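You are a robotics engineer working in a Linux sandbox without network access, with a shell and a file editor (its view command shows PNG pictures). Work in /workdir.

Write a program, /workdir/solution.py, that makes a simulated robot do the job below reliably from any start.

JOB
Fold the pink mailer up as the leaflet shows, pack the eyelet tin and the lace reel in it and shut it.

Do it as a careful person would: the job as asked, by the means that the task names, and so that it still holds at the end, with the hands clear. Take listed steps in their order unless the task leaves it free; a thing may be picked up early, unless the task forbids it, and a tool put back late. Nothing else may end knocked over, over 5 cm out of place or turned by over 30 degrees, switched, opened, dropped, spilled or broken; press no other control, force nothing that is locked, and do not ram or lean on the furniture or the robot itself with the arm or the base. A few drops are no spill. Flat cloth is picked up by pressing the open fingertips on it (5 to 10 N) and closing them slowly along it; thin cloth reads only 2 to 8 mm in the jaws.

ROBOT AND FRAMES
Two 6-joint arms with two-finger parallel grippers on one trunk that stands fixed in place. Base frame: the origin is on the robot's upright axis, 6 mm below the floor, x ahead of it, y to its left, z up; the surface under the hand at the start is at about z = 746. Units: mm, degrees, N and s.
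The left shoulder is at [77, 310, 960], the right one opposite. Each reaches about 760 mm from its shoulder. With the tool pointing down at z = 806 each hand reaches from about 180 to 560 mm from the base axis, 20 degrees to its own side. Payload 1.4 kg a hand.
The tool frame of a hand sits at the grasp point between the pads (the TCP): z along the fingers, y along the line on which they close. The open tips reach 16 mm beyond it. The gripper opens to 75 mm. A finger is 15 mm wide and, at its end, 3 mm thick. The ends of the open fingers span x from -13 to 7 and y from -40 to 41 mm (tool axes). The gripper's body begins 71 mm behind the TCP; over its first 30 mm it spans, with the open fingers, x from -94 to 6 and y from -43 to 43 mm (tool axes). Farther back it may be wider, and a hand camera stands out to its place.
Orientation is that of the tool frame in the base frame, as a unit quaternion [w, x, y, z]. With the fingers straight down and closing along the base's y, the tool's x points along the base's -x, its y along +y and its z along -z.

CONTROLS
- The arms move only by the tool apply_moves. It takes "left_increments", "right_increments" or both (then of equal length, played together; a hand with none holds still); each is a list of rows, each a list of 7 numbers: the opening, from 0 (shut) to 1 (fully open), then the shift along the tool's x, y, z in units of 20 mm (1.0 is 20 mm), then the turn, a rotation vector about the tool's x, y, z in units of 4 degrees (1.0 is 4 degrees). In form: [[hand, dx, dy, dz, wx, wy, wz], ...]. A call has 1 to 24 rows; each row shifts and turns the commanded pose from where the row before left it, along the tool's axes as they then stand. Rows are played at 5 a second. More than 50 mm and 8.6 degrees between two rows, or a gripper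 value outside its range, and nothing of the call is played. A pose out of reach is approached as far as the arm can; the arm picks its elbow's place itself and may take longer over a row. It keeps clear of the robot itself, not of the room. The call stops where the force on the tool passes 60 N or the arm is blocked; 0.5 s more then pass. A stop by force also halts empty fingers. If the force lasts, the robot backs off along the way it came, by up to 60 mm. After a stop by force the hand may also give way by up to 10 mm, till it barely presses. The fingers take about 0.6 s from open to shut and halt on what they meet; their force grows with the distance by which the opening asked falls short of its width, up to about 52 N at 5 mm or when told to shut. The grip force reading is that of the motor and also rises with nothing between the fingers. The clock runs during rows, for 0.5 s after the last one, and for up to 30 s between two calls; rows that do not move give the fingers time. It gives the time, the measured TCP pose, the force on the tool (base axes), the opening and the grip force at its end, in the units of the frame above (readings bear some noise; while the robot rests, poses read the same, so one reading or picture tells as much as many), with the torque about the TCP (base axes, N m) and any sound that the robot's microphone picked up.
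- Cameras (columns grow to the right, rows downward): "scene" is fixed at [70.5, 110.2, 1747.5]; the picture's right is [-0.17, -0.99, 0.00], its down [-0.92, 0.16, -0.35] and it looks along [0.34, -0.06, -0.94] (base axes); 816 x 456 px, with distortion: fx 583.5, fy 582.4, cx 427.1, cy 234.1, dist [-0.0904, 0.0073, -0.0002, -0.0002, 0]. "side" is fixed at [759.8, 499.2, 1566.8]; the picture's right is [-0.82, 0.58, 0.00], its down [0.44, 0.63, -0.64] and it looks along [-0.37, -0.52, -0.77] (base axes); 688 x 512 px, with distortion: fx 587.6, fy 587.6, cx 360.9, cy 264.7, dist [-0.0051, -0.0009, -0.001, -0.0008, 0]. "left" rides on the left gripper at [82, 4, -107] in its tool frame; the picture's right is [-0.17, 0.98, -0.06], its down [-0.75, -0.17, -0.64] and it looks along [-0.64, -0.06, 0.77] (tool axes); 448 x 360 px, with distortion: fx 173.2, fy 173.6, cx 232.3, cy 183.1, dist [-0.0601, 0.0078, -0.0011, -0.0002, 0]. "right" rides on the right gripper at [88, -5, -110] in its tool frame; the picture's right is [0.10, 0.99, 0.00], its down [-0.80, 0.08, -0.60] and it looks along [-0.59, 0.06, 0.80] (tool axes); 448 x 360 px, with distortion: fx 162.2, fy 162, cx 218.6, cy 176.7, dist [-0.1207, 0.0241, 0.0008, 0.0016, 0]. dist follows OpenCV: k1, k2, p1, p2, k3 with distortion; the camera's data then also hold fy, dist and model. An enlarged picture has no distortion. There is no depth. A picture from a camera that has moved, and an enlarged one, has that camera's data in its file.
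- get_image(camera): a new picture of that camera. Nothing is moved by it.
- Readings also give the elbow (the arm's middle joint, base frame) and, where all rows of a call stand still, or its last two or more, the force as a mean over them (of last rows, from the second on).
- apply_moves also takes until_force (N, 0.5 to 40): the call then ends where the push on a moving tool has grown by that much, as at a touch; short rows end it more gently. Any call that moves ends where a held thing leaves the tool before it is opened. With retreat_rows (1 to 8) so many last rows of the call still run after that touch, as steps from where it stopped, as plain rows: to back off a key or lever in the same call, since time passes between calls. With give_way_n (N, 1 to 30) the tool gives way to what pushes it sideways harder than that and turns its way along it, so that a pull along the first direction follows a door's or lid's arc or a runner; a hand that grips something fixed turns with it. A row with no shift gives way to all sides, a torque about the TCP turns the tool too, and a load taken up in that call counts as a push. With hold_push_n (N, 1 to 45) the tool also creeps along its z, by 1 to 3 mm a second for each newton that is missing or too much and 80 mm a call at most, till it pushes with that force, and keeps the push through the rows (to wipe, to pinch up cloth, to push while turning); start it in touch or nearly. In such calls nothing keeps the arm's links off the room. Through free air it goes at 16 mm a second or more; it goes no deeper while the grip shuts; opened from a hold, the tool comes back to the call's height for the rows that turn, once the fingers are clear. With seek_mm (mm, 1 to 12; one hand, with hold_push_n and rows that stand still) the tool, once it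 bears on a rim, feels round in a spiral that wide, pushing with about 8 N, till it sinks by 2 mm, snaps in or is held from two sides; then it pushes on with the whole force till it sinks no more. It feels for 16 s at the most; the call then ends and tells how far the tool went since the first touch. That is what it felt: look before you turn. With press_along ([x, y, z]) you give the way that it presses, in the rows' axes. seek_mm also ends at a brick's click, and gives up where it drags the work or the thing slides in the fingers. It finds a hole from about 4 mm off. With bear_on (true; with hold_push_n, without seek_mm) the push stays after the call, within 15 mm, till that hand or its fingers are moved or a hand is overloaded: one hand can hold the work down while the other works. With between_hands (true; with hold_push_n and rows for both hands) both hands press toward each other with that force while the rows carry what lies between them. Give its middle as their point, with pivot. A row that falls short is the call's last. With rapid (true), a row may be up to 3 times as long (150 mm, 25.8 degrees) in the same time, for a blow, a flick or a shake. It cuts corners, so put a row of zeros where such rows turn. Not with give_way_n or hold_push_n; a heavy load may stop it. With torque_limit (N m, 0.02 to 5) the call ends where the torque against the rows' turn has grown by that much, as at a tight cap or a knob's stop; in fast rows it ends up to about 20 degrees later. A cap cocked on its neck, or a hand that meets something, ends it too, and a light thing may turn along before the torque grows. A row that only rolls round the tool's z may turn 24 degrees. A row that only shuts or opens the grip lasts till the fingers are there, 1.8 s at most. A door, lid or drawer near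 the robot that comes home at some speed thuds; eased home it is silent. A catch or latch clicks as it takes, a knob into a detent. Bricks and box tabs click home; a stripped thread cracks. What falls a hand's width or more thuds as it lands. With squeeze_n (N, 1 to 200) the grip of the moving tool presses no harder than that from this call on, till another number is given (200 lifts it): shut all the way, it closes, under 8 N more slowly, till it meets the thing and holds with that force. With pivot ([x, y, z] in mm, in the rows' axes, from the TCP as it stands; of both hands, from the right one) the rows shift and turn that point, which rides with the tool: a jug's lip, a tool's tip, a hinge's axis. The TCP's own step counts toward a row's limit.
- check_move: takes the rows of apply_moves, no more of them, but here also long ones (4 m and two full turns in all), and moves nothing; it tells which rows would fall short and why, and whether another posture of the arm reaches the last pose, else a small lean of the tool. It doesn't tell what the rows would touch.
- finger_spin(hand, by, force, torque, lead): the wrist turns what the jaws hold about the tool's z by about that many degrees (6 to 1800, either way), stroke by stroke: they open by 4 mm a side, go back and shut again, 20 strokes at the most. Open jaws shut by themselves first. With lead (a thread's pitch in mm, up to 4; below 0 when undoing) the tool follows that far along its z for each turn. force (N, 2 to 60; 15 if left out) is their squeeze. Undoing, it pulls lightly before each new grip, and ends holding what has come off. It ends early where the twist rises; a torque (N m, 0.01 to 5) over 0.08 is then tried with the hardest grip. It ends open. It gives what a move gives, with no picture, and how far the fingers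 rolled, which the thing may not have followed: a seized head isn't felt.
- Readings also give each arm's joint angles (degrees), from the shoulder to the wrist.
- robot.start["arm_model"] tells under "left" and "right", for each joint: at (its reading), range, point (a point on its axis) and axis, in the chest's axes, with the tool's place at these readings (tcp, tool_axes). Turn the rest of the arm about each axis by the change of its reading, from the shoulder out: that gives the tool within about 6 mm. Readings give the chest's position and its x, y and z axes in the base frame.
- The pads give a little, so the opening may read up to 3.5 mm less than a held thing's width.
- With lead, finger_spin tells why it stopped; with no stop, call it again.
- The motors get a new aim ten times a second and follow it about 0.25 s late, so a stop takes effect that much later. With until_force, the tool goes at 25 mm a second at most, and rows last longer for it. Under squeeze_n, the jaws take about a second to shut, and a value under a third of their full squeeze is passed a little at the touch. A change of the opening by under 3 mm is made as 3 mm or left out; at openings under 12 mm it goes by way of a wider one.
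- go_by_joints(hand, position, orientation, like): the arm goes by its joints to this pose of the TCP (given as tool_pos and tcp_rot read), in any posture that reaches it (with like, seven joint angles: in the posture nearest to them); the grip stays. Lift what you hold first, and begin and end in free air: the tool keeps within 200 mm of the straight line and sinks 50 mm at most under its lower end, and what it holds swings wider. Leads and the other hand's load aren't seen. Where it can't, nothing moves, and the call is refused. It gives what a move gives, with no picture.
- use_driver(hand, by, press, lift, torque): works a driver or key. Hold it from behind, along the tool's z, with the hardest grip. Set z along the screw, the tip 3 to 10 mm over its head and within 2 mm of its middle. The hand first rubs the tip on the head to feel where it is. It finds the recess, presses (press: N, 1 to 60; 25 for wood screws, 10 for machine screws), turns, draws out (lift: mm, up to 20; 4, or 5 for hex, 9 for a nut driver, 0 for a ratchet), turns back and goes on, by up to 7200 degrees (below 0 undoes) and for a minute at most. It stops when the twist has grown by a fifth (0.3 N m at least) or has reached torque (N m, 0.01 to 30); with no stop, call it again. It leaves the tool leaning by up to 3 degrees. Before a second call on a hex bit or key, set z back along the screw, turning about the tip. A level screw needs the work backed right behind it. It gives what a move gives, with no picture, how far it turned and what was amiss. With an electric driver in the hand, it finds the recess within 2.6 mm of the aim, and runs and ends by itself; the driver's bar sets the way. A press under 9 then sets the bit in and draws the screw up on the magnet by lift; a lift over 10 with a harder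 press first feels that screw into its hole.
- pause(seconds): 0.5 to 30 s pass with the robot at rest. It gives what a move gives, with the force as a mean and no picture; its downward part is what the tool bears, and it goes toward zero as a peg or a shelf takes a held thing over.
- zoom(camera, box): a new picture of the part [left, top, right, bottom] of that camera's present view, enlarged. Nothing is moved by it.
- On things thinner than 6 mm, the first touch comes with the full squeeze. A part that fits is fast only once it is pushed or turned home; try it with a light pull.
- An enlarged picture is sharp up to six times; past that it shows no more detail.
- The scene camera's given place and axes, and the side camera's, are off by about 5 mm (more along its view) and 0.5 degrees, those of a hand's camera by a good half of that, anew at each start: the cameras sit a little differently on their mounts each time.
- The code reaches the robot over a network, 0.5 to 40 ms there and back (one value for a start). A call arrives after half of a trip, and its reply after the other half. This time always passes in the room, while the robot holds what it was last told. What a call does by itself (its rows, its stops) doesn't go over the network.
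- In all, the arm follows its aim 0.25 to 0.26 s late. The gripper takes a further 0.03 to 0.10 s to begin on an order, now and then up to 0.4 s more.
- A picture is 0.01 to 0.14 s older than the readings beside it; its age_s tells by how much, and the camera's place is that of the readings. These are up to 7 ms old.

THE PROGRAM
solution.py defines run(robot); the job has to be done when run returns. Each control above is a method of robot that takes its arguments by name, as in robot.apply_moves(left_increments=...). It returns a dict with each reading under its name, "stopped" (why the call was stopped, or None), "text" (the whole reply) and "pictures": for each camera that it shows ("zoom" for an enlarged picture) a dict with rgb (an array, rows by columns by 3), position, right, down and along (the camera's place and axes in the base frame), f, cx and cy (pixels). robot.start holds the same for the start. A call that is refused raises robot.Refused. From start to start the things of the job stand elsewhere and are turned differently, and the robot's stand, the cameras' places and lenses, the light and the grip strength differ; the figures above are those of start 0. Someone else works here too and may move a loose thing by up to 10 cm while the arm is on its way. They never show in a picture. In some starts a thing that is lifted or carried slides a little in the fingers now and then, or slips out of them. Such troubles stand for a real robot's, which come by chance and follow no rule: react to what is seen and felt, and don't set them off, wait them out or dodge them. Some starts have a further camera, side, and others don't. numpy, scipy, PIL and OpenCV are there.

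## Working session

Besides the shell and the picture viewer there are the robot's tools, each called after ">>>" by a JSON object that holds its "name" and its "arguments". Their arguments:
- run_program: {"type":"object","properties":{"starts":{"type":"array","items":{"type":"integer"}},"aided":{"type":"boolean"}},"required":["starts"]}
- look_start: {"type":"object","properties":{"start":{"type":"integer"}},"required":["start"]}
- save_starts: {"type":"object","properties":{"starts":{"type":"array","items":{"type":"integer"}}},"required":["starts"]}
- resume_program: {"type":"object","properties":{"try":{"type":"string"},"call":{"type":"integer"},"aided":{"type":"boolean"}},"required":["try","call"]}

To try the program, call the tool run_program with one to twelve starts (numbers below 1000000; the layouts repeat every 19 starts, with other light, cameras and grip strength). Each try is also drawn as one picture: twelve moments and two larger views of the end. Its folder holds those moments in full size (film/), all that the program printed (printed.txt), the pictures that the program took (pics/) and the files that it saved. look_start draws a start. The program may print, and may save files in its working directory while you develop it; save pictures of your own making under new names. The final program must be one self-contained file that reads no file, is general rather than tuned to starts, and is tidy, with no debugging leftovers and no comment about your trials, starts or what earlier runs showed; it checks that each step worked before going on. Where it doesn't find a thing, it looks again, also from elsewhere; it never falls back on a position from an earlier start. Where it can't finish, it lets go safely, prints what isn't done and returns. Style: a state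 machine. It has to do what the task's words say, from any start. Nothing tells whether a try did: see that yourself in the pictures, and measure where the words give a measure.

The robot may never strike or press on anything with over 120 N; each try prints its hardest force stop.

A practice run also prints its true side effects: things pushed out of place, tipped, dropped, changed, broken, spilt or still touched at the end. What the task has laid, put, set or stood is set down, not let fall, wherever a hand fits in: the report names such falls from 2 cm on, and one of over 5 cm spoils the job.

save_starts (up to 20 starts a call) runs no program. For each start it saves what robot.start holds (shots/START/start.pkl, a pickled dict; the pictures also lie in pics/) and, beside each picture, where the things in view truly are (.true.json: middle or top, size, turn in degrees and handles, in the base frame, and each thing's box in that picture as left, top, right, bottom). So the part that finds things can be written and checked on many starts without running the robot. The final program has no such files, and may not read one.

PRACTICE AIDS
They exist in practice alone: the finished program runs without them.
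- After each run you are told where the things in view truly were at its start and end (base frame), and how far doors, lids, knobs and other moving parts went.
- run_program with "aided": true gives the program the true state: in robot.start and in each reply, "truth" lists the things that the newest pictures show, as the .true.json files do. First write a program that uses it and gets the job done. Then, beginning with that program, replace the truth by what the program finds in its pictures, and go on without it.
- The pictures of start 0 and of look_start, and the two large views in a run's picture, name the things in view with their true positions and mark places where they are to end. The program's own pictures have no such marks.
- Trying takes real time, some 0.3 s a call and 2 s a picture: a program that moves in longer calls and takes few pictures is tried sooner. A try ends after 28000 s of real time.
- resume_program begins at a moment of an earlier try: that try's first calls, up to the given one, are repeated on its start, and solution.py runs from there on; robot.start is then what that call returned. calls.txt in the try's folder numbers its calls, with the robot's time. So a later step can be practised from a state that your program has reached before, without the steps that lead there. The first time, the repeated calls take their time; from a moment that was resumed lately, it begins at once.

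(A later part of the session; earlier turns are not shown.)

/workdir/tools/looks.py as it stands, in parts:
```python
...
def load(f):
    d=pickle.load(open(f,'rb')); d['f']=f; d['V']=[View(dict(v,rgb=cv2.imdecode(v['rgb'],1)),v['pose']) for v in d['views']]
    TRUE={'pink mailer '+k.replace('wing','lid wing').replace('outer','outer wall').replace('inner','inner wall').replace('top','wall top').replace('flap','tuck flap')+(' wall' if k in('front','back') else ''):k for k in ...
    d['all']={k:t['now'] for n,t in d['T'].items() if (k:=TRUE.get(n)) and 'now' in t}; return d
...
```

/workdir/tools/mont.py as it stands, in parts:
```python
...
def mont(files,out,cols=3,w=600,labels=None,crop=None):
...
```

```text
truly, parts that move: pink mailer right inner wall turns from 90 (shut) to 0 (open) degrees: -0 at the start, -0 to 109.6 on the way, 93.1 at the end; pink mailer right wall top turns from 90 (shut) to 0 (open) degrees: -0 at the start, -0.1 to 98.3 on the way, 86.2 at the end; pink mailer right outer wall turns from 90 (shut) to 0 (open) degrees: -0 at the start, -0 to 90.6 on the way, 89.6 at the end; pink mailer right front ear turns from 90 (shut) to 0 (open) degrees: -0 at the start, -9.1 to 172 on the way, 89.9 at the end; pink mailer right back ear turns from 90 (shut) to 0 (open) degrees: 0 at the start, 0 to 172 on the way, 89.8 at the end; pink mailer left inner wall turns from 90 (shut) to 0 (open) degrees: -0 at the start, -0 to 110.2 on the way, 84.5 at the end; pink mailer left wall top turns from 90 (shut) to 0 (open) degrees: -0 at the start, -0 to 95.2 on the way, 94.8 at the end; pink mailer left outer wall turns from 90 (shut) to 0 (open) degrees: -0 at the start, -0 to 91.4 on the way, 89.6 at the end
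The mailer is folded, packed and shut.

start 231: the program ran to its end; ended at 1040 s after 450 calls; force stops 0; side effects: none; picture: runs/129_start231/film.png
truly, at the start (base frame, mm): pink mailer middle [363.0, -92.0, 744.0], turned -91.0 degrees; eyelet tin middle [591.0, 98.0, 752.0], turned -33.0 degrees; pink mailer inside top [367.0, -92.0, 746.0], turned -91.0 degrees; lace reel middle [594.0, -360.0, 751.0], turned -3.0 degrees; yellow baby t-shirt middle [322.0, -553.0, 764.0], its own corners (two of the hem, then the upper outer ends) [[243.0, -614.0, 745.0], [295.0, -612.0, 765.0], [392.0, -653.0, 746.0], [309.0, -454.0, 744.0]], the middle of its top edge [398.0, -603.0, 751.0], 26% lying open; board rest middle [461.0, 431.0, 748.0], turned -13.0 degrees; spacer strip middle [488.0, 361.0, 753.0], turned -15.0 degrees; spacer strip middle [500.0, 408.0, 752.0], turned -15.0 degrees; spacer strip middle [494.0, 311.0, 751.0], turned -31.0 degrees; spacer strip middle [529.0, 481.0, 751.0], turned -8.0 degrees; spacer strip middle [525.0, 503.0, 752.0], turned -15.0 degrees; book page middle [438.0, 186.0, 757.0], turned -97.0 degrees; board rest middle [479.0, 181.0, 748.0], turned -97.0 degrees; book page middle [520.0, 176.0, 757.0], turned -97.0 degrees; pink mailer right inner wall middle [360.0, -268.0, 744.0], turned to -0.0 degrees (shut 90.0, open 0.0); book page middle [590.0, 580.0, 756.0], turned -119.0 degrees
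truly, at the end (base frame, mm): pink mailer middle [361.0, -28.0, 744.0], turned -93.0 degrees; eyelet tin middle [358.0, 1.0, 755.0], turned -6.0 degrees; pink mailer inside top [365.0, -28.0, 746.0], turned -93.0 degrees; lace reel middle [360.0, -60.0, 754.0], turned -10.0 degrees; book page middle [441.0, 191.0, 757.0], turned -99.0 degrees; board rest middle [479.0, 181.0, 748.0], turned -97.0 degrees; book page middle [520.0, 176.0, 757.0], turned -97.0 degrees; pink mailer left wall top middle [364.0, 47.0, 805.0], turned to 94.8 degrees (shut 90.0, open 0.0); pink mailer right wall top middle [358.0, -103.0, 806.0], turned to 86.7 degrees (shut 90.0, open 0.0); spacer strip middle [494.0, 311.0, 751.0], turned -31.0 degrees; pink mailer left outer wall middle [365.0, 51.0, 775.0], turned to 89.6 degrees (shut 90.0, open 0.0); pink mailer right outer wall middle [358.0, -106.0, 775.0], turned to 89.6 degrees (shut 90.0, open 0.0); pink mailer right back ear middle [385.0, -104.0, 773.0], turned to 90.0 degrees (shut 90.0, open 0.0); pink mailer left back ear middle [391.0, 46.0, 773.0], turned to 89.7 degrees (shut 90.0, open 0.0); pink mailer left inner wall middle [364.0, 43.0, 775.0], turned to 84.5 degrees (shut 90.0, open 0.0); pink mailer right inner wall middle [358.0, -99.0, 776.0], turned to 92.6 degrees (shut 90.0, open 0.0)
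truly, parts that move: pink mailer right inner wall turns from 90 (shut) to 0 (open) degrees: -0 at the start, -0 to 109.7 on the way, 92.6 at the end; pink mailer right wall top turns from 90 (shut) to 0 (open) degrees: -0 at the start, -0 to 98.7 on the way, 86.7 at the end; pink mailer right front ear turns from 90 (shut) to 0 (open) degrees: -0 at the start, -18.1 to 172 on the way, 90 at the end; pink mailer right outer wall turns from 90 (shut) to 0 (open) degrees: -0 at the start, -0 to 90.7 on the way, 89.6 at the end; pink mailer right back ear turns from 90 (shut) to 0 (open) degrees: 0 at the start, 0 to 172 on the way, 90 at the end; pink mailer left inner wall turns from 90 (shut) to 0 (open) degrees: -0 at the start, -0 to 110.2 on the way, 84.5 at the end; pink mailer left wall top turns from 90 (shut) to 0 (open) degrees: -0 at the start, -0 to 95.1 on the way, 94.8 at the end; pink mailer left outer wall turns from 90 (shut) to 0 (open) degrees: -0 at the start, -0 to 91.3 on the way, 89.6 at the end
The mailer is folded, packed and shut.

start 232: the program ran to its end; ended at 1119 s after 501 calls; force stops 0; side effects: none; picture: runs/129_start232/film.png
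truly, at the start (base frame, mm): pink mailer middle [436.0, -11.0, 743.0], turned -81.0 degrees; eyelet tin middle [687.0, 296.0, 750.0], turned -120.0 degrees; pink mailer inside top [440.0, -11.0, 745.0], turned -81.0 degrees; lace reel middle [616.0, -177.0, 751.0], turned -180.0 degrees; yellow baby t-shirt middle [452.0, -408.0, 763.0], its own corners (two of the hem, then the upper outer ends) [[387.0, -483.0, 743.0], [438.0, -472.0, 763.0], [541.0, -493.0, 745.0], [421.0, -313.0, 743.0]], the middle of its top edge [537.0, -442.0, 750.0], 26% lying open; spacer strip middle [440.0, 521.0, 754.0], turned -3.0 degrees; spacer strip middle [437.0, 474.0, 744.0], turned -3.0 degrees; spacer strip middle [443.0, 569.0, 754.0], turned -3.0 degrees; board rest middle [422.0, 603.0, 747.0], turned 20.0 degrees; book page middle [461.0, 335.0, 755.0], turned -114.0 degrees; spacer strip middle [446.0, 617.0, 753.0], turned -4.0 degrees; spacer strip middle [448.0, 665.0, 751.0], turned -4.0 degrees; board rest middle [502.0, 316.0, 746.0], turned -114.0 degrees; book page middle [543.0, 298.0, 755.0], turned -114.0 degrees; thumb nut middle [582.0, 389.0, 748.0], turned 45.0 degrees; pink mailer right inner wall middle [463.0, -185.0, 743.0], turned to -0.0 degrees (shut 90.0, open 0.0)
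truly, at the end (base frame, mm): pink mailer middle [387.0, -34.0, 743.0], turned -93.0 degrees; eyelet tin middle [386.0, -3.0, 753.0], turned 177.0 degrees; pink mailer inside top [391.0, -34.0, 745.0], turned -93.0 degrees; lace reel middle [388.0, -62.0, 754.0], turned 165.0 degrees; book page middle [461.0, 335.0, 755.0], turned -114.0 degrees; yellow baby t-shirt middle [452.0, -408.0, 763.0], its own corners (two of the hem, then the upper outer ends) [[387.0, -483.0, 743.0], [438.0, -472.0, 763.0], [541.0, -493.0, 745.0], [421.0, -313.0, 743.0]], the middle of its top edge [537.0, -442.0, 750.0], 26% lying open; pink mailer right wall top middle [383.0, -109.0, 804.0], turned to 86.6 degrees (shut 90.0, open 0.0); pink mailer left wall top middle [392.0, 41.0, 804.0], turned to 88.6 degrees (shut 90.0, open 0.0); board rest middle [502.0, 316.0, 746.0], turned -114.0 degrees; book page middle [543.0, 298.0, 755.0], turned -114.0 degrees; pink mailer left outer wall middle [392.0, 45.0, 774.0], turned to 89.6 degrees (shut 90.0, open 0.0); pink mailer right outer wall middle [383.0, -112.0, 774.0], turned to 89.6 degrees (shut 90.0, open 0.0); pink mailer left back ear middle [419.0, 39.0, 772.0], turned to 90.0 degrees (shut 90.0, open 0.0); pink mailer right inner wall middle [383.0, -105.0, 775.0], turned to 92.7 degrees (shut 90.0, open 0.0); pink mailer left inner wall middle [391.0, 37.0, 775.0], turned to 90.7 degrees (shut 90.0, open 0.0); pink mailer right lid wing middle [383.0, -99.0, 785.0], turned to 95.5 degrees (shut 90.0, open 0.0)
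truly, parts that move: pink mailer right inner wall turns from 90 (shut) to 0 (open) degrees: -0 at the start, -0 to 109.2 on the way, 92.7 at the end; pink mailer left inner wall turns from 90 (shut) to 0 (open) degrees: -0 at the start, -0 to 109.5 on the way, 90.7 at the end; pink mailer left wall top turns from 90 (shut) to 0 (open) degrees: -0 at the start, -0.1 to 92.1 on the way, 88.6 at the end; pink mailer left outer wall turns from 90 (shut) to 0 (open) degrees: -0 at the start, -0 to 91.2 on the way, 89.6 at the end; pink mailer left back ear turns from 90 (shut) to 0 (open) degrees: 0 at the start, 0 to 172 on the way, 90 at the end; pink mailer left front ear turns from 90 (shut) to 0 (open) degrees: -0 at the start, -12.4 to 172 on the way, 90 at the end; pink mailer left lid wing turns from 90 (shut) to 0 (open) degrees: 0 at the start, -1 to 172 on the way, 95.4 at the end; pink mailer back wall turns from 90 (shut) to 0 (open) degrees: -0 at the start, -0.2 to 91.3 on the way, 91.3 at the end
The mailer is folded, packed and shut.

start 233: the program ran to its end; ended at 1116 s after 498 calls; force stops 0; side effects: none; picture: runs/129_start233/film.png
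truly, at the start (base frame, mm): pink mailer middle [234.0, 114.0, 734.0], turned -90.0 degrees; eyelet tin middle [370.0, 318.0, 741.0], turned -57.0 degrees; pink mailer inside top [238.0, 114.0, 736.0], turned -90.0 degrees; lace reel middle [479.0, 22.0, 741.0], turned 160.0 degrees; yellow baby t-shirt middle [371.0, -384.0, 754.0], its own corners (two of the hem, then the upper outer ends) [[325.0, -472.0, 734.0], [372.0, -450.0, 755.0], [477.0, -446.0, 736.0], [319.0, -299.0, 734.0]], the middle of its top edge [462.0, -398.0, 741.0], 26% lying open; pink mailer left inner wall middle [233.0, 290.0, 734.0], turned to -0.0 degrees (shut 90.0, open 0.0); pink mailer left wall top middle [233.0, 257.0, 734.0], turned to -0.0 degrees (shut 90.0, open 0.0); pink mailer left outer wall middle [233.0, 223.0, 734.0], turned to -0.0 degrees (shut 90.0, open 0.0); pink mailer left back ear middle [311.0, 211.0, 734.0], turned to 0.0 degrees (shut 90.0, open 0.0); book page middle [255.0, 405.0, 746.0], turned -77.0 degrees; board rest middle [215.0, 396.0, 738.0], turned -77.0 degrees; book page middle [175.0, 387.0, 746.0], turned -77.0 degrees; pink mailer left lid wing middle [390.0, 204.0, 734.0], turned to 0.0 degrees (shut 90.0, open 0.0); rose button middle [376.0, 397.0, 740.0], turned 149.0 degrees; pink mailer left front ear middle [155.0, 210.0, 734.0], turned to -0.0 degrees (shut 90.0, open 0.0); thumb nut middle [332.0, 436.0, 738.0], turned 47.0 degrees
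truly, at the end (base frame, mm): pink mailer middle [376.0, -49.0, 734.0], turned -95.0 degrees; eyelet tin middle [382.0, -23.0, 744.0], turned -8.0 degrees; pink mailer inside top [379.0, -49.0, 736.0], turned -95.0 degrees; lace reel middle [382.0, -80.0, 744.0], turned 178.0 degrees; yellow baby t-shirt middle [372.0, -384.0, 754.0], its own corners (two of the hem, then the upper outer ends) [[325.0, -472.0, 734.0], [372.0, -449.0, 754.0], [477.0, -446.0, 736.0], [319.0, -299.0, 734.0]], the middle of its top edge [462.0, -398.0, 741.0], 26% lying open; pink mailer left wall top middle [382.0, 26.0, 795.0], turned to 94.8 degrees (shut 90.0, open 0.0); pink mailer right wall top middle [369.0, -123.0, 795.0], turned to 88.8 degrees (shut 90.0, open 0.0); pink mailer left outer wall middle [383.0, 30.0, 765.0], turned to 89.6 degrees (shut 90.0, open 0.0); pink mailer left back ear middle [409.0, 24.0, 763.0], turned to 89.4 degrees (shut 90.0, open 0.0); pink mailer right back ear middle [396.0, -126.0, 763.0], turned to 89.4 degrees (shut 90.0, open 0.0); pink mailer left inner wall middle [382.0, 23.0, 765.0], turned to 84.5 degrees (shut 90.0, open 0.0); pink mailer left front ear middle [354.0, 29.0, 764.0], turned to 89.4 degrees (shut 90.0, open 0.0); pink mailer right outer wall middle [368.0, -127.0, 765.0], turned to 89.5 degrees (shut 90.0, open 0.0); pink mailer left lid wing middle [383.0, 16.0, 771.0], turned to 95.8 degrees (shut 90.0, open 0.0); pink mailer right inner wall middle [369.0, -120.0, 766.0], turned to 90.5 degrees (shut 90.0, open 0.0); pink mailer right lid wing middle [371.0, -113.0, 771.0], turned to 95.7 degrees (shut 90.0, open 0.0)
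truly, parts that move: pink mailer left inner wall turns from 90 (shut) to 0 (open) degrees: -0 at the start, -0 to 109.4 on the way, 84.5 at the end; pink mailer left wall top turns from 90 (shut) to 0 (open) degrees: -0 at the start, -0 to 95.1 on the way, 94.8 at the end; pink mailer left outer wall turns from 90 (shut) to 0 (open) degrees: -0 at the start, -0.1 to 91.2 on the way, 89.6 at the end; pink mailer left back ear turns from 90 (shut) to 0 (open) degrees: 0 at the start, 0 to 172 on the way, 89.4 at the end; pink mailer left lid wing turns from 90 (shut) to 0 (open) degrees: 0 at the start, -1.5 to 164.2 on the way, 95.8 at the end; pink mailer left front ear turns from 90 (shut) to 0 (open) degrees: -0 at the start, -20 to 172 on the way, 89.4 at the end; pink mailer back wall turns from 90 (shut) to 0 (open) degrees: -0 at the start, -0 to 92.9 on the way, 91.3 at the end; pink mailer lid turns from 90 (shut) to 0 (open) degrees: -0 at the start, -6.6 to 91.5 on the way, 91.5 at the end
The mailer is folded, packed and shut.

start 234: the program ran to its end; ended at 1063 s after 492 calls; force stops 0; side effects: none; picture: runs/129_start234/film.png
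truly, at the start (base frame, mm): pink mailer middle [429.0, 142.0, 742.0], turned -77.0 degrees; eyelet tin middle [597.0, 7.0, 749.0], turned 24.0 degrees; pink mailer inside top [433.0, 143.0, 743.0], turned -77.0 degrees; lace reel middle [538.0, 385.0, 750.0], turned 135.0 degrees; spacer strip middle [252.0, 566.0, 749.0], turned 37.0 degrees; spacer strip middle [285.0, 539.0, 751.0], turned 12.0 degrees; book page middle [319.0, 449.0, 754.0], turned -77.0 degrees; spacer strip middle [264.0, 632.0, 751.0], turned 13.0 degrees; board rest middle [275.0, 635.0, 745.0], turned 24.0 degrees; spacer strip middle [244.0, 673.0, 751.0], turned 6.0 degrees; board rest middle [364.0, 460.0, 746.0], turned -77.0 degrees; yellow baby t-shirt middle [543.0, -305.0, 762.0], its own corners (two of the hem, then the upper outer ends) [[501.0, -395.0, 742.0], [546.0, -370.0, 762.0], [651.0, -362.0, 743.0], [486.0, -223.0, 741.0]], the middle of its top edge [634.0, -314.0, 748.0], 26% lying open; book page middle [410.0, 470.0, 754.0], turned -77.0 degrees; spacer strip middle [244.0, 724.0, 751.0], turned 13.0 degrees; book back board middle [406.0, 664.0, 762.0], turned -77.0 degrees; pink mailer left inner wall middle [388.0, 313.0, 742.0], turned to -0.0 degrees (shut 90.0, open 0.0)
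truly, at the end (base frame, mm): pink mailer middle [378.0, -26.0, 742.0], turned -90.0 degrees; eyelet tin middle [381.0, -58.0, 752.0], turned 2.0 degrees; pink mailer inside top [382.0, -25.0, 743.0], turned -90.0 degrees; lace reel middle [379.0, 4.0, 753.0], turned 121.0 degrees; yellow baby t-shirt middle [542.0, -305.0, 762.0], its own corners (two of the hem, then the upper outer ends) [[501.0, -395.0, 742.0], [546.0, -370.0, 762.0], [652.0, -362.0, 744.0], [486.0, -223.0, 742.0]], the middle of its top edge [634.0, -314.0, 748.0], 27% lying open; pink mailer right wall top middle [378.0, -101.0, 803.0], turned to 87.0 degrees (shut 90.0, open 0.0); pink mailer left wall top middle [378.0, 50.0, 803.0], turned to 86.2 degrees (shut 90.0, open 0.0); pink mailer right outer wall middle [378.0, -104.0, 773.0], turned to 89.6 degrees (shut 90.0, open 0.0); pink mailer right back ear middle [405.0, -100.0, 770.0], turned to 89.5 degrees (shut 90.0, open 0.0); pink mailer left outer wall middle [378.0, 53.0, 773.0], turned to 89.6 degrees (shut 90.0, open 0.0); pink mailer left back ear middle [405.0, 49.0, 770.0], turned to 90.1 degrees (shut 90.0, open 0.0); pink mailer right inner wall middle [378.0, -97.0, 774.0], turned to 92.3 degrees (shut 90.0, open 0.0); pink mailer left inner wall middle [378.0, 46.0, 774.0], turned to 93.1 degrees (shut 90.0, open 0.0); pink mailer right lid wing middle [380.0, -91.0, 778.0], turned to 94.2 degrees (shut 90.0, open 0.0); pink mailer right front ear middle [350.0, -101.0, 771.0], turned to 89.5 degrees (shut 90.0, open 0.0); pink mailer left lid wing middle [379.0, 40.0, 778.0], turned to 94.3 degrees (shut 90.0, open 0.0)
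truly, parts that move: pink mailer left inner wall turns from 90 (shut) to 0 (open) degrees: -0 at the start, -0 to 109.1 on the way, 93.1 at the end; pink mailer left wall top turns from 90 (shut) to 0 (open) degrees: -0 at the start, -0 to 92.7 on the way, 86.2 at the end; pink mailer left front ear turns from 90 (shut) to 0 (open) degrees: -0 at the start, -17.2 to 172 on the way, 89.9 at the end; pink mailer left outer wall turns from 90 (shut) to 0 (open) degrees: -0 at the start, -0 to 91.1 on the way, 89.6 at the end; pink mailer left back ear turns from 90 (shut) to 0 (open) degrees: 0 at the start, 0 to 172 on the way, 90.1 at the end; pink mailer left lid wing turns from 90 (shut) to 0 (open) degrees: 0 at the start, -1.5 to 164.4 on the way, 94.3 at the end; pink mailer back wall turns from 90 (shut) to 0 (open) degrees: -0 at the start, -0.1 to 91.3 on the way, 91.3 at the end; pink mailer lid turns from 90 (shut) to 0 (open) degrees: -0 at the start, -4.2 to 91.5 on the way, 91.5 at the end
pack the lace reel: the lace reel is not where it lay
The mailer is folded, packed and shut.

start 235: the program ran to its end; ended at 1133 s after 497 calls; force stops 0; side effects: none; picture: runs/129_start235/film.png
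truly, at the start (base frame, mm): pink mailer middle [268.0, -76.0, 735.0], turned -128.0 degrees; eyelet tin middle [466.0, 153.0, 742.0], turned 123.0 degrees; pink mailer inside top [271.0, -79.0, 736.0], turned -128.0 degrees; lace reel middle [230.0, -335.0, 742.0], turned -101.0 degrees; spacer strip middle [310.0, 422.0, 745.0], turned -16.0 degrees; spacer strip middle [294.0, 454.0, 745.0], turned -15.0 degrees; book back board middle [452.0, 444.0, 756.0], turned -98.0 degrees; board rest middle [309.0, 465.0, 738.0], turned -8.0 degrees; spacer strip middle [295.0, 385.0, 745.0], turned -11.0 degrees; spacer strip middle [315.0, 531.0, 745.0], turned 7.0 degrees; pink mailer right lid wing middle [336.0, -244.0, 735.0], turned to 0.0 degrees (shut 90.0, open 0.0); thumb nut middle [437.0, 349.0, 739.0], turned 22.0 degrees; pink mailer right back ear middle [269.0, -200.0, 735.0], turned to 0.0 degrees (shut 90.0, open 0.0); spacer strip middle [323.0, 560.0, 745.0], turned -8.0 degrees; pink mailer lid middle [391.0, -174.0, 735.0], turned to -0.0 degrees (shut 90.0, open 0.0); pink mailer back wall middle [330.0, -126.0, 735.0], turned to -0.0 degrees (shut 90.0, open 0.0)
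truly, at the end (base frame, mm): pink mailer middle [379.0, -38.0, 735.0], turned -95.0 degrees; eyelet tin middle [384.0, -7.0, 745.0], turned 173.0 degrees; pink mailer inside top [383.0, -39.0, 736.0], turned -95.0 degrees; book page middle [387.0, 262.0, 747.0], turned -98.0 degrees; board rest middle [340.0, 269.0, 738.0], turned -98.0 degrees; thumb nut middle [516.0, 239.0, 739.0], turned 58.0 degrees; pink mailer left wall top middle [386.0, 37.0, 795.0], turned to 94.8 degrees (shut 90.0, open 0.0); pink mailer right wall top middle [373.0, -113.0, 796.0], turned to 86.7 degrees (shut 90.0, open 0.0); book page middle [294.0, 276.0, 747.0], turned -98.0 degrees; pink mailer left outer wall middle [386.0, 40.0, 765.0], turned to 89.6 degrees (shut 90.0, open 0.0); pink mailer right back ear middle [400.0, -115.0, 763.0], turned to 90.0 degrees (shut 90.0, open 0.0); pink mailer right outer wall middle [373.0, -116.0, 765.0], turned to 89.6 degrees (shut 90.0, open 0.0); pink mailer left back ear middle [412.0, 34.0, 763.0], turned to 89.4 degrees (shut 90.0, open 0.0); thumb nut middle [437.0, 349.0, 739.0], turned 22.0 degrees; pink mailer left inner wall middle [385.0, 33.0, 765.0], turned to 84.5 degrees (shut 90.0, open 0.0); pink mailer left front ear middle [358.0, 39.0, 764.0], turned to 89.4 degrees (shut 90.0, open 0.0)
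truly, parts that move: pink mailer right lid wing turns from 90 (shut) to 0 (open) degrees: 0 at the start, -1.1 to 166.5 on the way, 94.9 at the end; pink mailer right back ear turns from 90 (shut) to 0 (open) degrees: 0 at the start, 0 to 172 on the way, 90 at the end; pink mailer lid turns from 90 (shut) to 0 (open) degrees: -0 at the start, -4.4 to 91.5 on the way, 91.5 at the end; pink mailer back wall turns from 90 (shut) to 0 (open) degrees: -0 at the start, -0 to 91.3 on the way, 91.3 at the end; pink mailer left inner wall turns from 90 (shut) to 0 (open) degrees: -0 at the start, -0 to 109.9 on the way, 84.5 at the end; pink mailer left wall top turns from 90 (shut) to 0 (open) degrees: -0 at the start, -0 to 95.3 on the way, 94.8 at the end; pink mailer left outer wall turns from 90 (shut) to 0 (open) degrees: -0 at the start, -0 to 90.8 on the way, 89.6 at the end; pink mailer left back ear turns from 90 (shut) to 0 (open) degrees: 0 at the start, 0 to 172 on the way, 89.4 at the end
The mailer is folded, packed and shut.

start 236: the program ran to its end; ended at 1094 s after 481 calls; force stops 0; side effects: none; picture: runs/129_start236/film.png
truly, at the start (base frame, mm): pink mailer middle [369.0, 134.0, 740.0], turned -69.0 degrees; eyelet tin middle [570.0, 6.0, 746.0], turned -132.0 degrees; pink mailer inside top [373.0, 136.0, 741.0], turned -69.0 degrees; lace reel middle [415.0, 370.0, 747.0], turned 105.0 degrees; book page middle [248.0, 481.0, 751.0], turned -77.0 degrees; spacer strip middle [227.0, 591.0, 747.0], turned 5.0 degrees; spacer strip middle [180.0, 618.0, 751.0], turned 1.0 degrees; yellow baby t-shirt middle [484.0, -269.0, 760.0], its own corners (two of the hem, then the upper outer ends) [[443.0, -360.0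, 740.0], [488.0, -335.0, 760.0], [593.0, -325.0, 741.0], [426.0, -188.0, 739.0]], the middle of its top edge [575.0, -278.0, 747.0], 26% lying open; board rest middle [295.0, 492.0, 743.0], turned -77.0 degrees; spacer strip middle [192.0, 663.0, 749.0], turned 13.0 degrees; book page middle [341.0, 503.0, 751.0], turned -77.0 degrees; board rest middle [158.0, 661.0, 744.0], turned 11.0 degrees; spacer strip middle [182.0, 707.0, 749.0], turned 13.0 degrees; spacer strip middle [172.0, 751.0, 749.0], turned 13.0 degrees; book back board middle [333.0, 697.0, 761.0], turned -77.0 degrees; thumb nut middle [430.0, 479.0, 744.0], turned 132.0 degrees
truly, at the end (base frame, mm): pink mailer middle [390.0, -14.0, 740.0], turned -90.0 degrees; eyelet tin middle [390.0, 16.0, 749.0], turned 179.0 degrees; lace reel middle [392.0, -38.0, 750.0], turned 97.0 degrees; yellow baby t-shirt middle [484.0, -269.0, 760.0], its own corners (two of the hem, then the upper outer ends) [[442.0, -360.0, 740.0], [487.0, -334.0, 760.0], [593.0, -326.0, 742.0], [430.0, -187.0, 744.0]], the middle of its top edge [575.0, -278.0, 747.0], 26% lying open; pink mailer right wall top middle [390.0, -89.0, 801.0], turned to 87.8 degrees (shut 90.0, open 0.0); pink mailer left wall top middle [390.0, 62.0, 801.0], turned to 94.8 degrees (shut 90.0, open 0.0); pink mailer right outer wall middle [390.0, -92.0, 771.0], turned to 89.5 degrees (shut 90.0, open 0.0); pink mailer right back ear middle [417.0, -89.0, 768.0], turned to 89.5 degrees (shut 90.0, open 0.0); pink mailer left outer wall middle [390.0, 65.0, 771.0], turned to 89.6 degrees (shut 90.0, open 0.0); pink mailer left back ear middle [417.0, 61.0, 768.0], turned to 89.9 degrees (shut 90.0, open 0.0); pink mailer right inner wall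 middle [390.0, -85.0, 772.0], turned to 91.5 degrees (shut 90.0, open 0.0); pink mailer right lid wing middle [392.0, -79.0, 777.0], turned to 93.2 degrees (shut 90.0, open 0.0); pink mailer left inner wall middle [390.0, 58.0, 771.0], turned to 84.5 degrees (shut 90.0, open 0.0); pink mailer right front ear middle [362.0, -89.0, 769.0], turned to 89.5 degrees (shut 90.0, open 0.0); pink mailer left lid wing middle [391.0, 51.0, 777.0], turned to 95.3 degrees (shut 90.0, open 0.0); pink mailer left front ear middle [362.0, 61.0, 769.0], turned to 89.6 degrees (shut 90.0, open 0.0)
truly, parts that move: pink mailer left inner wall turns from 90 (shut) to 0 (open) degrees: -0 at the start, -0 to 109.7 on the way, 84.5 at the end; pink mailer left wall top turns from 90 (shut) to 0 (open) degrees: -0 at the start, -0 to 95 on the way, 94.8 at the end; pink mailer left outer wall turns from 90 (shut) to 0 (open) degrees: -0 at the start, -0 to 91.1 on the way, 89.6 at the end; pink mailer left front ear turns from 90 (shut) to 0 (open) degrees: -0 at the start, -14.6 to 172 on the way, 89.6 at the end; pink mailer left back ear turns from 90 (shut) to 0 (open) degrees: 0 at the start, 0 to 172 on the way, 89.9 at the end; pink mailer left lid wing turns from 90 (shut) to 0 (open) degrees: 0 at the start, 0 to 165.4 on the way, 95.3 at the end; pink mailer back wall turns from 90 (shut) to 0 (open) degrees: -0 at the start, -0.1 to 91.3 on the way, 91.3 at the end; pink mailer front wall turns from 90 (shut) to 0 (open) degrees: 0 at the start, 0 to 141.8 on the way, 89.1 at the end
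The mailer is folded, packed and shut.

start 237: the program ran to its end; ended at 1090 s after 498 calls; force stops 0; side effects: none; picture: runs/129_start237/film.png
truly, at the start (base frame, mm): pink mailer middle [330.0, -178.0, 737.0], turned -107.0 degrees; eyelet tin middle [513.0, -26.0, 744.0], turned 96.0 degrees; pink mailer inside top [334.0, -179.0, 739.0], turned -107.0 degrees; lace reel middle [499.0, -405.0, 745.0], turned -115.0 degrees; board rest middle [364.0, 350.0, 741.0], turned -30.0 degrees; spacer strip middle [400.0, 349.0, 746.0], turned -11.0 degrees; spacer strip middle [409.0, 410.0, 747.0], turned 0.0 degrees; spacer strip middle [402.0, 312.0, 744.0], turned -24.0 degrees; spacer strip middle [418.0, 438.0, 747.0], turned -11.0 degrees; spacer strip middle [427.0, 482.0, 738.0], turned -11.0 degrees; book page middle [415.0, 206.0, 749.0], turned -120.0 degrees; pink mailer right outer wall middle [298.0, -282.0, 737.0], turned to -0.0 degrees (shut 90.0, open 0.0); pink mailer right wall top middle [288.0, -315.0, 737.0], turned to -0.0 degrees (shut 90.0, open 0.0); pink mailer right front ear middle [227.0, -247.0, 737.0], turned to -0.0 degrees (shut 90.0, open 0.0); pink mailer right inner wall middle [278.0, -346.0, 737.0], turned to -0.0 degrees (shut 90.0, open 0.0); pink mailer right back ear middle [376.0, -293.0, 737.0], turned to 0.0 degrees (shut 90.0, open 0.0)
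truly, at the end (base frame, mm): pink mailer middle [394.0, -22.0, 737.0], turned -89.0 degrees; eyelet tin middle [389.0, -51.0, 747.0], turned 1.0 degrees; pink mailer inside top [398.0, -22.0, 739.0], turned -89.0 degrees; lace reel middle [397.0, 10.0, 748.0], turned -107.0 degrees; book page middle [415.0, 206.0, 749.0], turned -120.0 degrees; board rest middle [453.0, 184.0, 741.0], turned -120.0 degrees; book page middle [490.0, 163.0, 749.0], turned -120.0 degrees; spacer strip middle [402.0, 312.0, 744.0], turned -24.0 degrees; pink mailer left wall top middle [393.0, 53.0, 798.0], turned to 94.8 degrees (shut 90.0, open 0.0); spacer strip middle [400.0, 349.0, 746.0], turned -11.0 degrees; pink mailer right wall top middle [395.0, -97.0, 798.0], turned to 88.9 degrees (shut 90.0, open 0.0); thumb nut middle [539.0, 267.0, 741.0], turned 104.0 degrees; pink mailer left outer wall middle [393.0, 56.0, 768.0], turned to 89.6 degrees (shut 90.0, open 0.0); pink mailer left back ear middle [420.0, 53.0, 766.0], turned to 89.4 degrees (shut 90.0, open 0.0); board rest middle [364.0, 350.0, 741.0], turned -30.0 degrees; pink mailer right outer wall middle [395.0, -101.0, 768.0], turned to 89.5 degrees (shut 90.0, open 0.0)
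truly, parts that move: pink mailer right outer wall turns from 90 (shut) to 0 (open) degrees: -0 at the start, -0 to 90.7 on the way, 89.5 at the end; pink mailer right wall top turns from 90 (shut) to 0 (open) degrees: -0 at the start, -0.1 to 98.3 on the way, 88.9 at the end; pink mailer right front ear turns from 90 (shut) to 0 (open) degrees: -0 at the start, -6.1 to 172 on the way, 89.5 at the end; pink mailer right inner wall turns from 90 (shut) to 0 (open) degrees: -0 at the start, -0.1 to 109.1 on the way, 90.4 at the end; pink mailer right back ear turns from 90 (shut) to 0 (open) degrees: 0 at the start, 0 to 172 on the way, 89.4 at the end; pink mailer left inner wall turns from 90 (shut) to 0 (open) degrees: -0 at the start, -0 to 109.2 on the way, 84.5 at the end; pink mailer left wall top turns from 90 (shut) to 0 (open) degrees: -0 at the start, -0 to 95.4 on the way, 94.8 at the end; pink mailer left outer wall turns from 90 (shut) to 0 (open) degrees: -0 at the start, -0 to 91.7 on the way, 89.6 at the end
pack the lace reel: the lace reel is not where it lay
The mailer is folded, packed and shut.

start 238: the program ran to its end; ended at 1058 s after 477 calls; force stops 0; side effects: none; picture: runs/129_start238/film.png
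truly, at the start (base frame, mm): pink mailer middle [471.0, 31.0, 738.0], turned -86.0 degrees; eyelet tin middle [659.0, 292.0, 745.0], turned 55.0 degrees; pink mailer inside top [475.0, 32.0, 739.0], turned -86.0 degrees; lace reel middle [635.0, -157.0, 745.0], turned -143.0 degrees; spacer strip middle [349.0, 516.0, 748.0], turned -32.0 degrees; board rest middle [360.0, 540.0, 741.0], turned -22.0 degrees; spacer strip middle [346.0, 470.0, 748.0], turned -34.0 degrees; spacer strip middle [389.0, 612.0, 748.0], turned -14.0 degrees; spacer strip middle [423.0, 558.0, 745.0], turned -12.0 degrees; spacer strip middle [387.0, 650.0, 748.0], turned -1.0 degrees; pink mailer right front ear middle [400.0, -70.0, 738.0], turned to -0.0 degrees (shut 90.0, open 0.0); book page middle [412.0, 744.0, 750.0], turned -91.0 degrees; book page middle [385.0, 337.0, 749.0], turned -119.0 degrees; book back board middle [529.0, 551.0, 759.0], turned -91.0 degrees; pink mailer right wall top middle [481.0, -111.0, 738.0], turned to -0.0 degrees (shut 90.0, open 0.0); pink mailer right inner wall middle [483.0, -144.0, 738.0], turned to -0.0 degrees (shut 90.0, open 0.0)
truly, at the end (base frame, mm): pink mailer middle [401.0, -20.0, 738.0], turned -93.0 degrees; eyelet tin middle [401.0, 8.0, 748.0], turned -4.0 degrees; pink mailer inside top [405.0, -20.0, 739.0], turned -93.0 degrees; lace reel middle [398.0, -49.0, 748.0], turned -158.0 degrees; book page middle [461.0, 293.0, 749.0], turned -119.0 degrees; board rest middle [423.0, 315.0, 741.0], turned -119.0 degrees; book page middle [385.0, 337.0, 749.0], turned -119.0 degrees; pink mailer left wall top middle [405.0, 55.0, 799.0], turned to 94.6 degrees (shut 90.0, open 0.0); pink mailer right wall top middle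 [396.0, -95.0, 799.0], turned to 88.0 degrees (shut 90.0, open 0.0); pink mailer left outer wall middle [405.0, 58.0, 769.0], turned to 89.6 degrees (shut 90.0, open 0.0); yellow baby t-shirt middle [428.0, -422.0, 758.0], its own corners (two of the hem, then the upper outer ends) [[366.0, -499.0, 738.0], [416.0, -486.0, 758.0], [520.0, -504.0, 739.0], [393.0, -329.0, 737.0]], the middle of its top edge [514.0, -453.0, 744.0], 26% lying open; pink mailer left back ear middle [432.0, 53.0, 766.0], turned to 89.4 degrees (shut 90.0, open 0.0); pink mailer right outer wall middle [396.0, -98.0, 769.0], turned to 89.5 degrees (shut 90.0, open 0.0); pink mailer right back ear middle [423.0, -97.0, 766.0], turned to 89.5 degrees (shut 90.0, open 0.0); thumb nut middle [556.0, 302.0, 742.0], turned 96.0 degrees; pink mailer left inner wall middle [405.0, 51.0, 769.0], turned to 84.7 degrees (shut 90.0, open 0.0)
truly, parts that move: pink mailer right front ear turns from 90 (shut) to 0 (open) degrees: -0 at the start, -14.6 to 172 on the way, 89.4 at the end; pink mailer right wall top turns from 90 (shut) to 0 (open) degrees: -0 at the start, -0 to 99.2 on the way, 88 at the end; pink mailer right inner wall turns from 90 (shut) to 0 (open) degrees: -0 at the start, -0 to 110.6 on the way, 91.3 at the end; pink mailer left inner wall turns from 90 (shut) to 0 (open) degrees: -0 at the start, -0 to 110 on the way, 84.7 at the end; pink mailer left wall top turns from 90 (shut) to 0 (open) degrees: -0 at the start, -0 to 95.4 on the way, 94.6 at the end; pink mailer left outer wall turns from 90 (shut) to 0 (open) degrees: -0 at the start, -0 to 90.8 on the way, 89.6 at the end; pink mailer left back ear turns from 90 (shut) to 0 (open) degrees: 0 at the start, 0 to 172 on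 the way, 89.4 at the end; pink mailer left front ear turns from 90 (shut) to 0 (open) degrees: -0 at the start, -14.6 to 172 on the way, 89.4 at the end
The mailer is folded, packed and shut.

start 239: the program ran to its end; ended at 1036 s after 476 calls; force stops 0; side effects: none; picture: runs/129_start239/film.png
truly, at the start (base frame, mm): pink mailer middle [421.0, -40.0, 744.0], turned -103.0 degrees; eyelet tin middle [500.0, -251.0, 751.0], turned -171.0 degrees; pink mailer inside top [425.0, -40.0, 745.0], turned -103.0 degrees; lace reel middle [665.0, 130.0, 751.0], turned 99.0 degrees; spacer strip middle [392.0, 459.0, 753.0], turned -36.0 degrees; yellow baby t-shirt middle [326.0, -475.0, 763.0], its own corners (two of the hem, then the upper outer ends) [[252.0, -542.0, 744.0], [304.0, -537.0, 764.0], [404.0, -570.0, 745.0], [306.0, -378.0, 743.0]], the middle of its top edge [406.0, -519.0, 750.0], 26% lying open; spacer strip middle [396.0, 511.0, 751.0], turned -46.0 degrees; spacer strip middle [416.0, 408.0, 751.0], turned -10.0 degrees; book page middle [410.0, 295.0, 755.0], turned -111.0 degrees; board rest middle [452.0, 503.0, 747.0], turned -43.0 degrees; spacer strip middle [440.0, 541.0, 752.0], turned -10.0 degrees; spacer strip middle [448.0, 585.0, 749.0], turned -10.0 degrees; board rest middle [449.0, 280.0, 747.0], turned -111.0 degrees; book page middle [489.0, 265.0, 755.0], turned -111.0 degrees; book back board middle [575.0, 470.0, 764.0], turned -100.0 degrees; book page middle [461.0, 702.0, 756.0], turned -108.0 degrees
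truly, at the end (base frame, mm): pink mailer middle [366.0, -30.0, 744.0], turned -95.0 degrees; eyelet tin middle [363.0, -61.0, 754.0], turned 176.0 degrees; pink mailer inside top [370.0, -30.0, 745.0], turned -95.0 degrees; lace reel middle [375.0, -6.0, 754.0], turned 106.0 degrees; book page middle [410.0, 295.0, 755.0], turned -111.0 degrees; board rest middle [449.0, 280.0, 747.0], turned -111.0 degrees; book page middle [489.0, 265.0, 755.0], turned -111.0 degrees; pink mailer left wall top middle [373.0, 45.0, 804.0], turned to 94.8 degrees (shut 90.0, open 0.0); pink mailer right wall top middle [360.0, -105.0, 805.0], turned to 87.2 degrees (shut 90.0, open 0.0); pink mailer left outer wall middle [373.0, 48.0, 774.0], turned to 89.6 degrees (shut 90.0, open 0.0); pink mailer right back ear middle [387.0, -107.0, 772.0], turned to 90.0 degrees (shut 90.0, open 0.0); pink mailer left back ear middle [400.0, 43.0, 772.0], turned to 89.4 degrees (shut 90.0, open 0.0); pink mailer right outer wall middle [360.0, -108.0, 774.0], turned to 89.6 degrees (shut 90.0, open 0.0); pink mailer left inner wall middle [373.0, 41.0, 774.0], turned to 84.5 degrees (shut 90.0, open 0.0); pink mailer left front ear middle [345.0, 47.0, 773.0], turned to 89.4 degrees (shut 90.0, open 0.0); pink mailer left lid wing middle [374.0, 34.0, 780.0], turned to 95.9 degrees (shut 90.0, open 0.0)
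truly, parts that move: pink mailer right inner wall turns from 90 (shut) to 0 (open) degrees: -0 at the start, -0 to 109.4 on the way, 92.1 at the end; pink mailer right wall top turns from 90 (shut) to 0 (open) degrees: -0 at the start, -0 to 98.4 on the way, 87.2 at the end; pink mailer left inner wall turns from 90 (shut) to 0 (open) degrees: -0 at the start, -0 to 108.4 on the way, 84.5 at the end; pink mailer left wall top turns from 90 (shut) to 0 (open) degrees: -0 at the start, -0 to 95.4 on the way, 94.8 at the end; pink mailer left outer wall turns from 90 (shut) to 0 (open) degrees: -0 at the start, -0.1 to 91.1 on the way, 89.6 at the end; pink mailer left back ear turns from 90 (shut) to 0 (open) degrees: 0 at the start, 0 to 172 on the way, 89.4 at the end; pink mailer left front ear turns from 90 (shut) to 0 (open) degrees: -0 at the start, -13.3 to 172 on the way, 89.4 at the end; pink mailer left lid wing turns from 90 (shut) to 0 (open) degrees: 0 at the start, 0 to 165.9 on the way, 95.9 at the end
The mailer is folded, packed and shut.
```

```bash
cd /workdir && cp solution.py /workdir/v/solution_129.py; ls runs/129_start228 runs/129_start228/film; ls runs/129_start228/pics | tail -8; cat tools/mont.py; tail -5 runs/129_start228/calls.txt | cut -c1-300
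```

```text
runs/129_start228:
calls.txt
film
film.png
pics
printed.txt
solution.py

runs/129_start228/film:
00_0s.png
01_32s.png
02_53s.png
03_100s.png
04_132s.png
05_215s.png
06_284s.png
07_405s.png
08_511s.png
09_709s.png
10_835s.png
11_943s.png
432_right.json
432_right.png
454_zoom.json
454_zoom.png
455_left.json
455_left.png
456_right.json
456_right.png
import sys
from PIL import Image, ImageDraw
def mont(files,out,cols=3,w=600,labels=None,crop=None):
    ims=[Image.open(f).convert('RGB') if isinstance(f,str) else f for f in files]
    if crop: ims=[i.crop(crop) for i in ims]
    ims=[i.resize((w,int(i.height*w/i.width)),Image.LANCZOS) for i in ims]
    h=max(i.height for i in ims); rows=(len(ims)+cols-1)//cols
    M=Image.new('RGB',(w*cols,h*rows))
    for k,i in enumerate(ims):
        M.paste(i,(k%cols*w,k//cols*h))
        d=ImageDraw.Draw(M); t=labels[k] if labels else (files[k].split('/')[-1] if isinstance(files[k],str) else str(k))
        d.rectangle([k%cols*w,k//cols*h,k%cols*w+6*len(t)+4,k//cols*h+12],fill='black'); d.text((k%cols*w+2,k//cols*h),t,fill='yellow')
    M.save(out)
if __name__=='__main__':
    mont(sys.argv[4:],sys.argv[1],int(sys.argv[2]),int(sys.argv[3]))
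403 937.9 s pause
404 943.3 s apply_moves
405 943.3 s zoom
406 943.3 s get_image
407 943.3 s get_image
```

```bash
cd /workdir && cat > tools/ends.py <<'EOF'
"""end views of a run: last zoom (cropped round the mailer) + last left/right hand views"""
import sys,glob,json,numpy as np
sys.path.insert(0,'/workdir/tools')
from mont import *
ims=[];lab=[]
def crop(f,p,half):
    j=json.load(open(f[:-4]+'.json')); d=np.array(p)-j['position']; z=d@j['along']; u,v=j['cx']+j['f']*(d@j['right'])/z,j['cy']+j['f']*(d@j['down'])/z; h=half*j['f']/z
    return Image.open(f).convert('RGB').crop((u-h,v-h,u+h,v+h)).resize((220,220),Image.LANCZOS)
for d in sorted(glob.glob('/workdir/runs/%s_start*'%sys.argv[1])):
    for c in ('zoom','left','right'):
        f=sorted(glob.glob(d+'/pics/*_%s.png'%c))[-1]; ims.append(crop(f,(385,-30,775),135)); lab.append(d.split('start')[1]+' '+c)
mont(ims,'/workdir/v/m.png',6,220,lab)
EOF
python3 tools/ends.py 129
```

```text
(no output)
```

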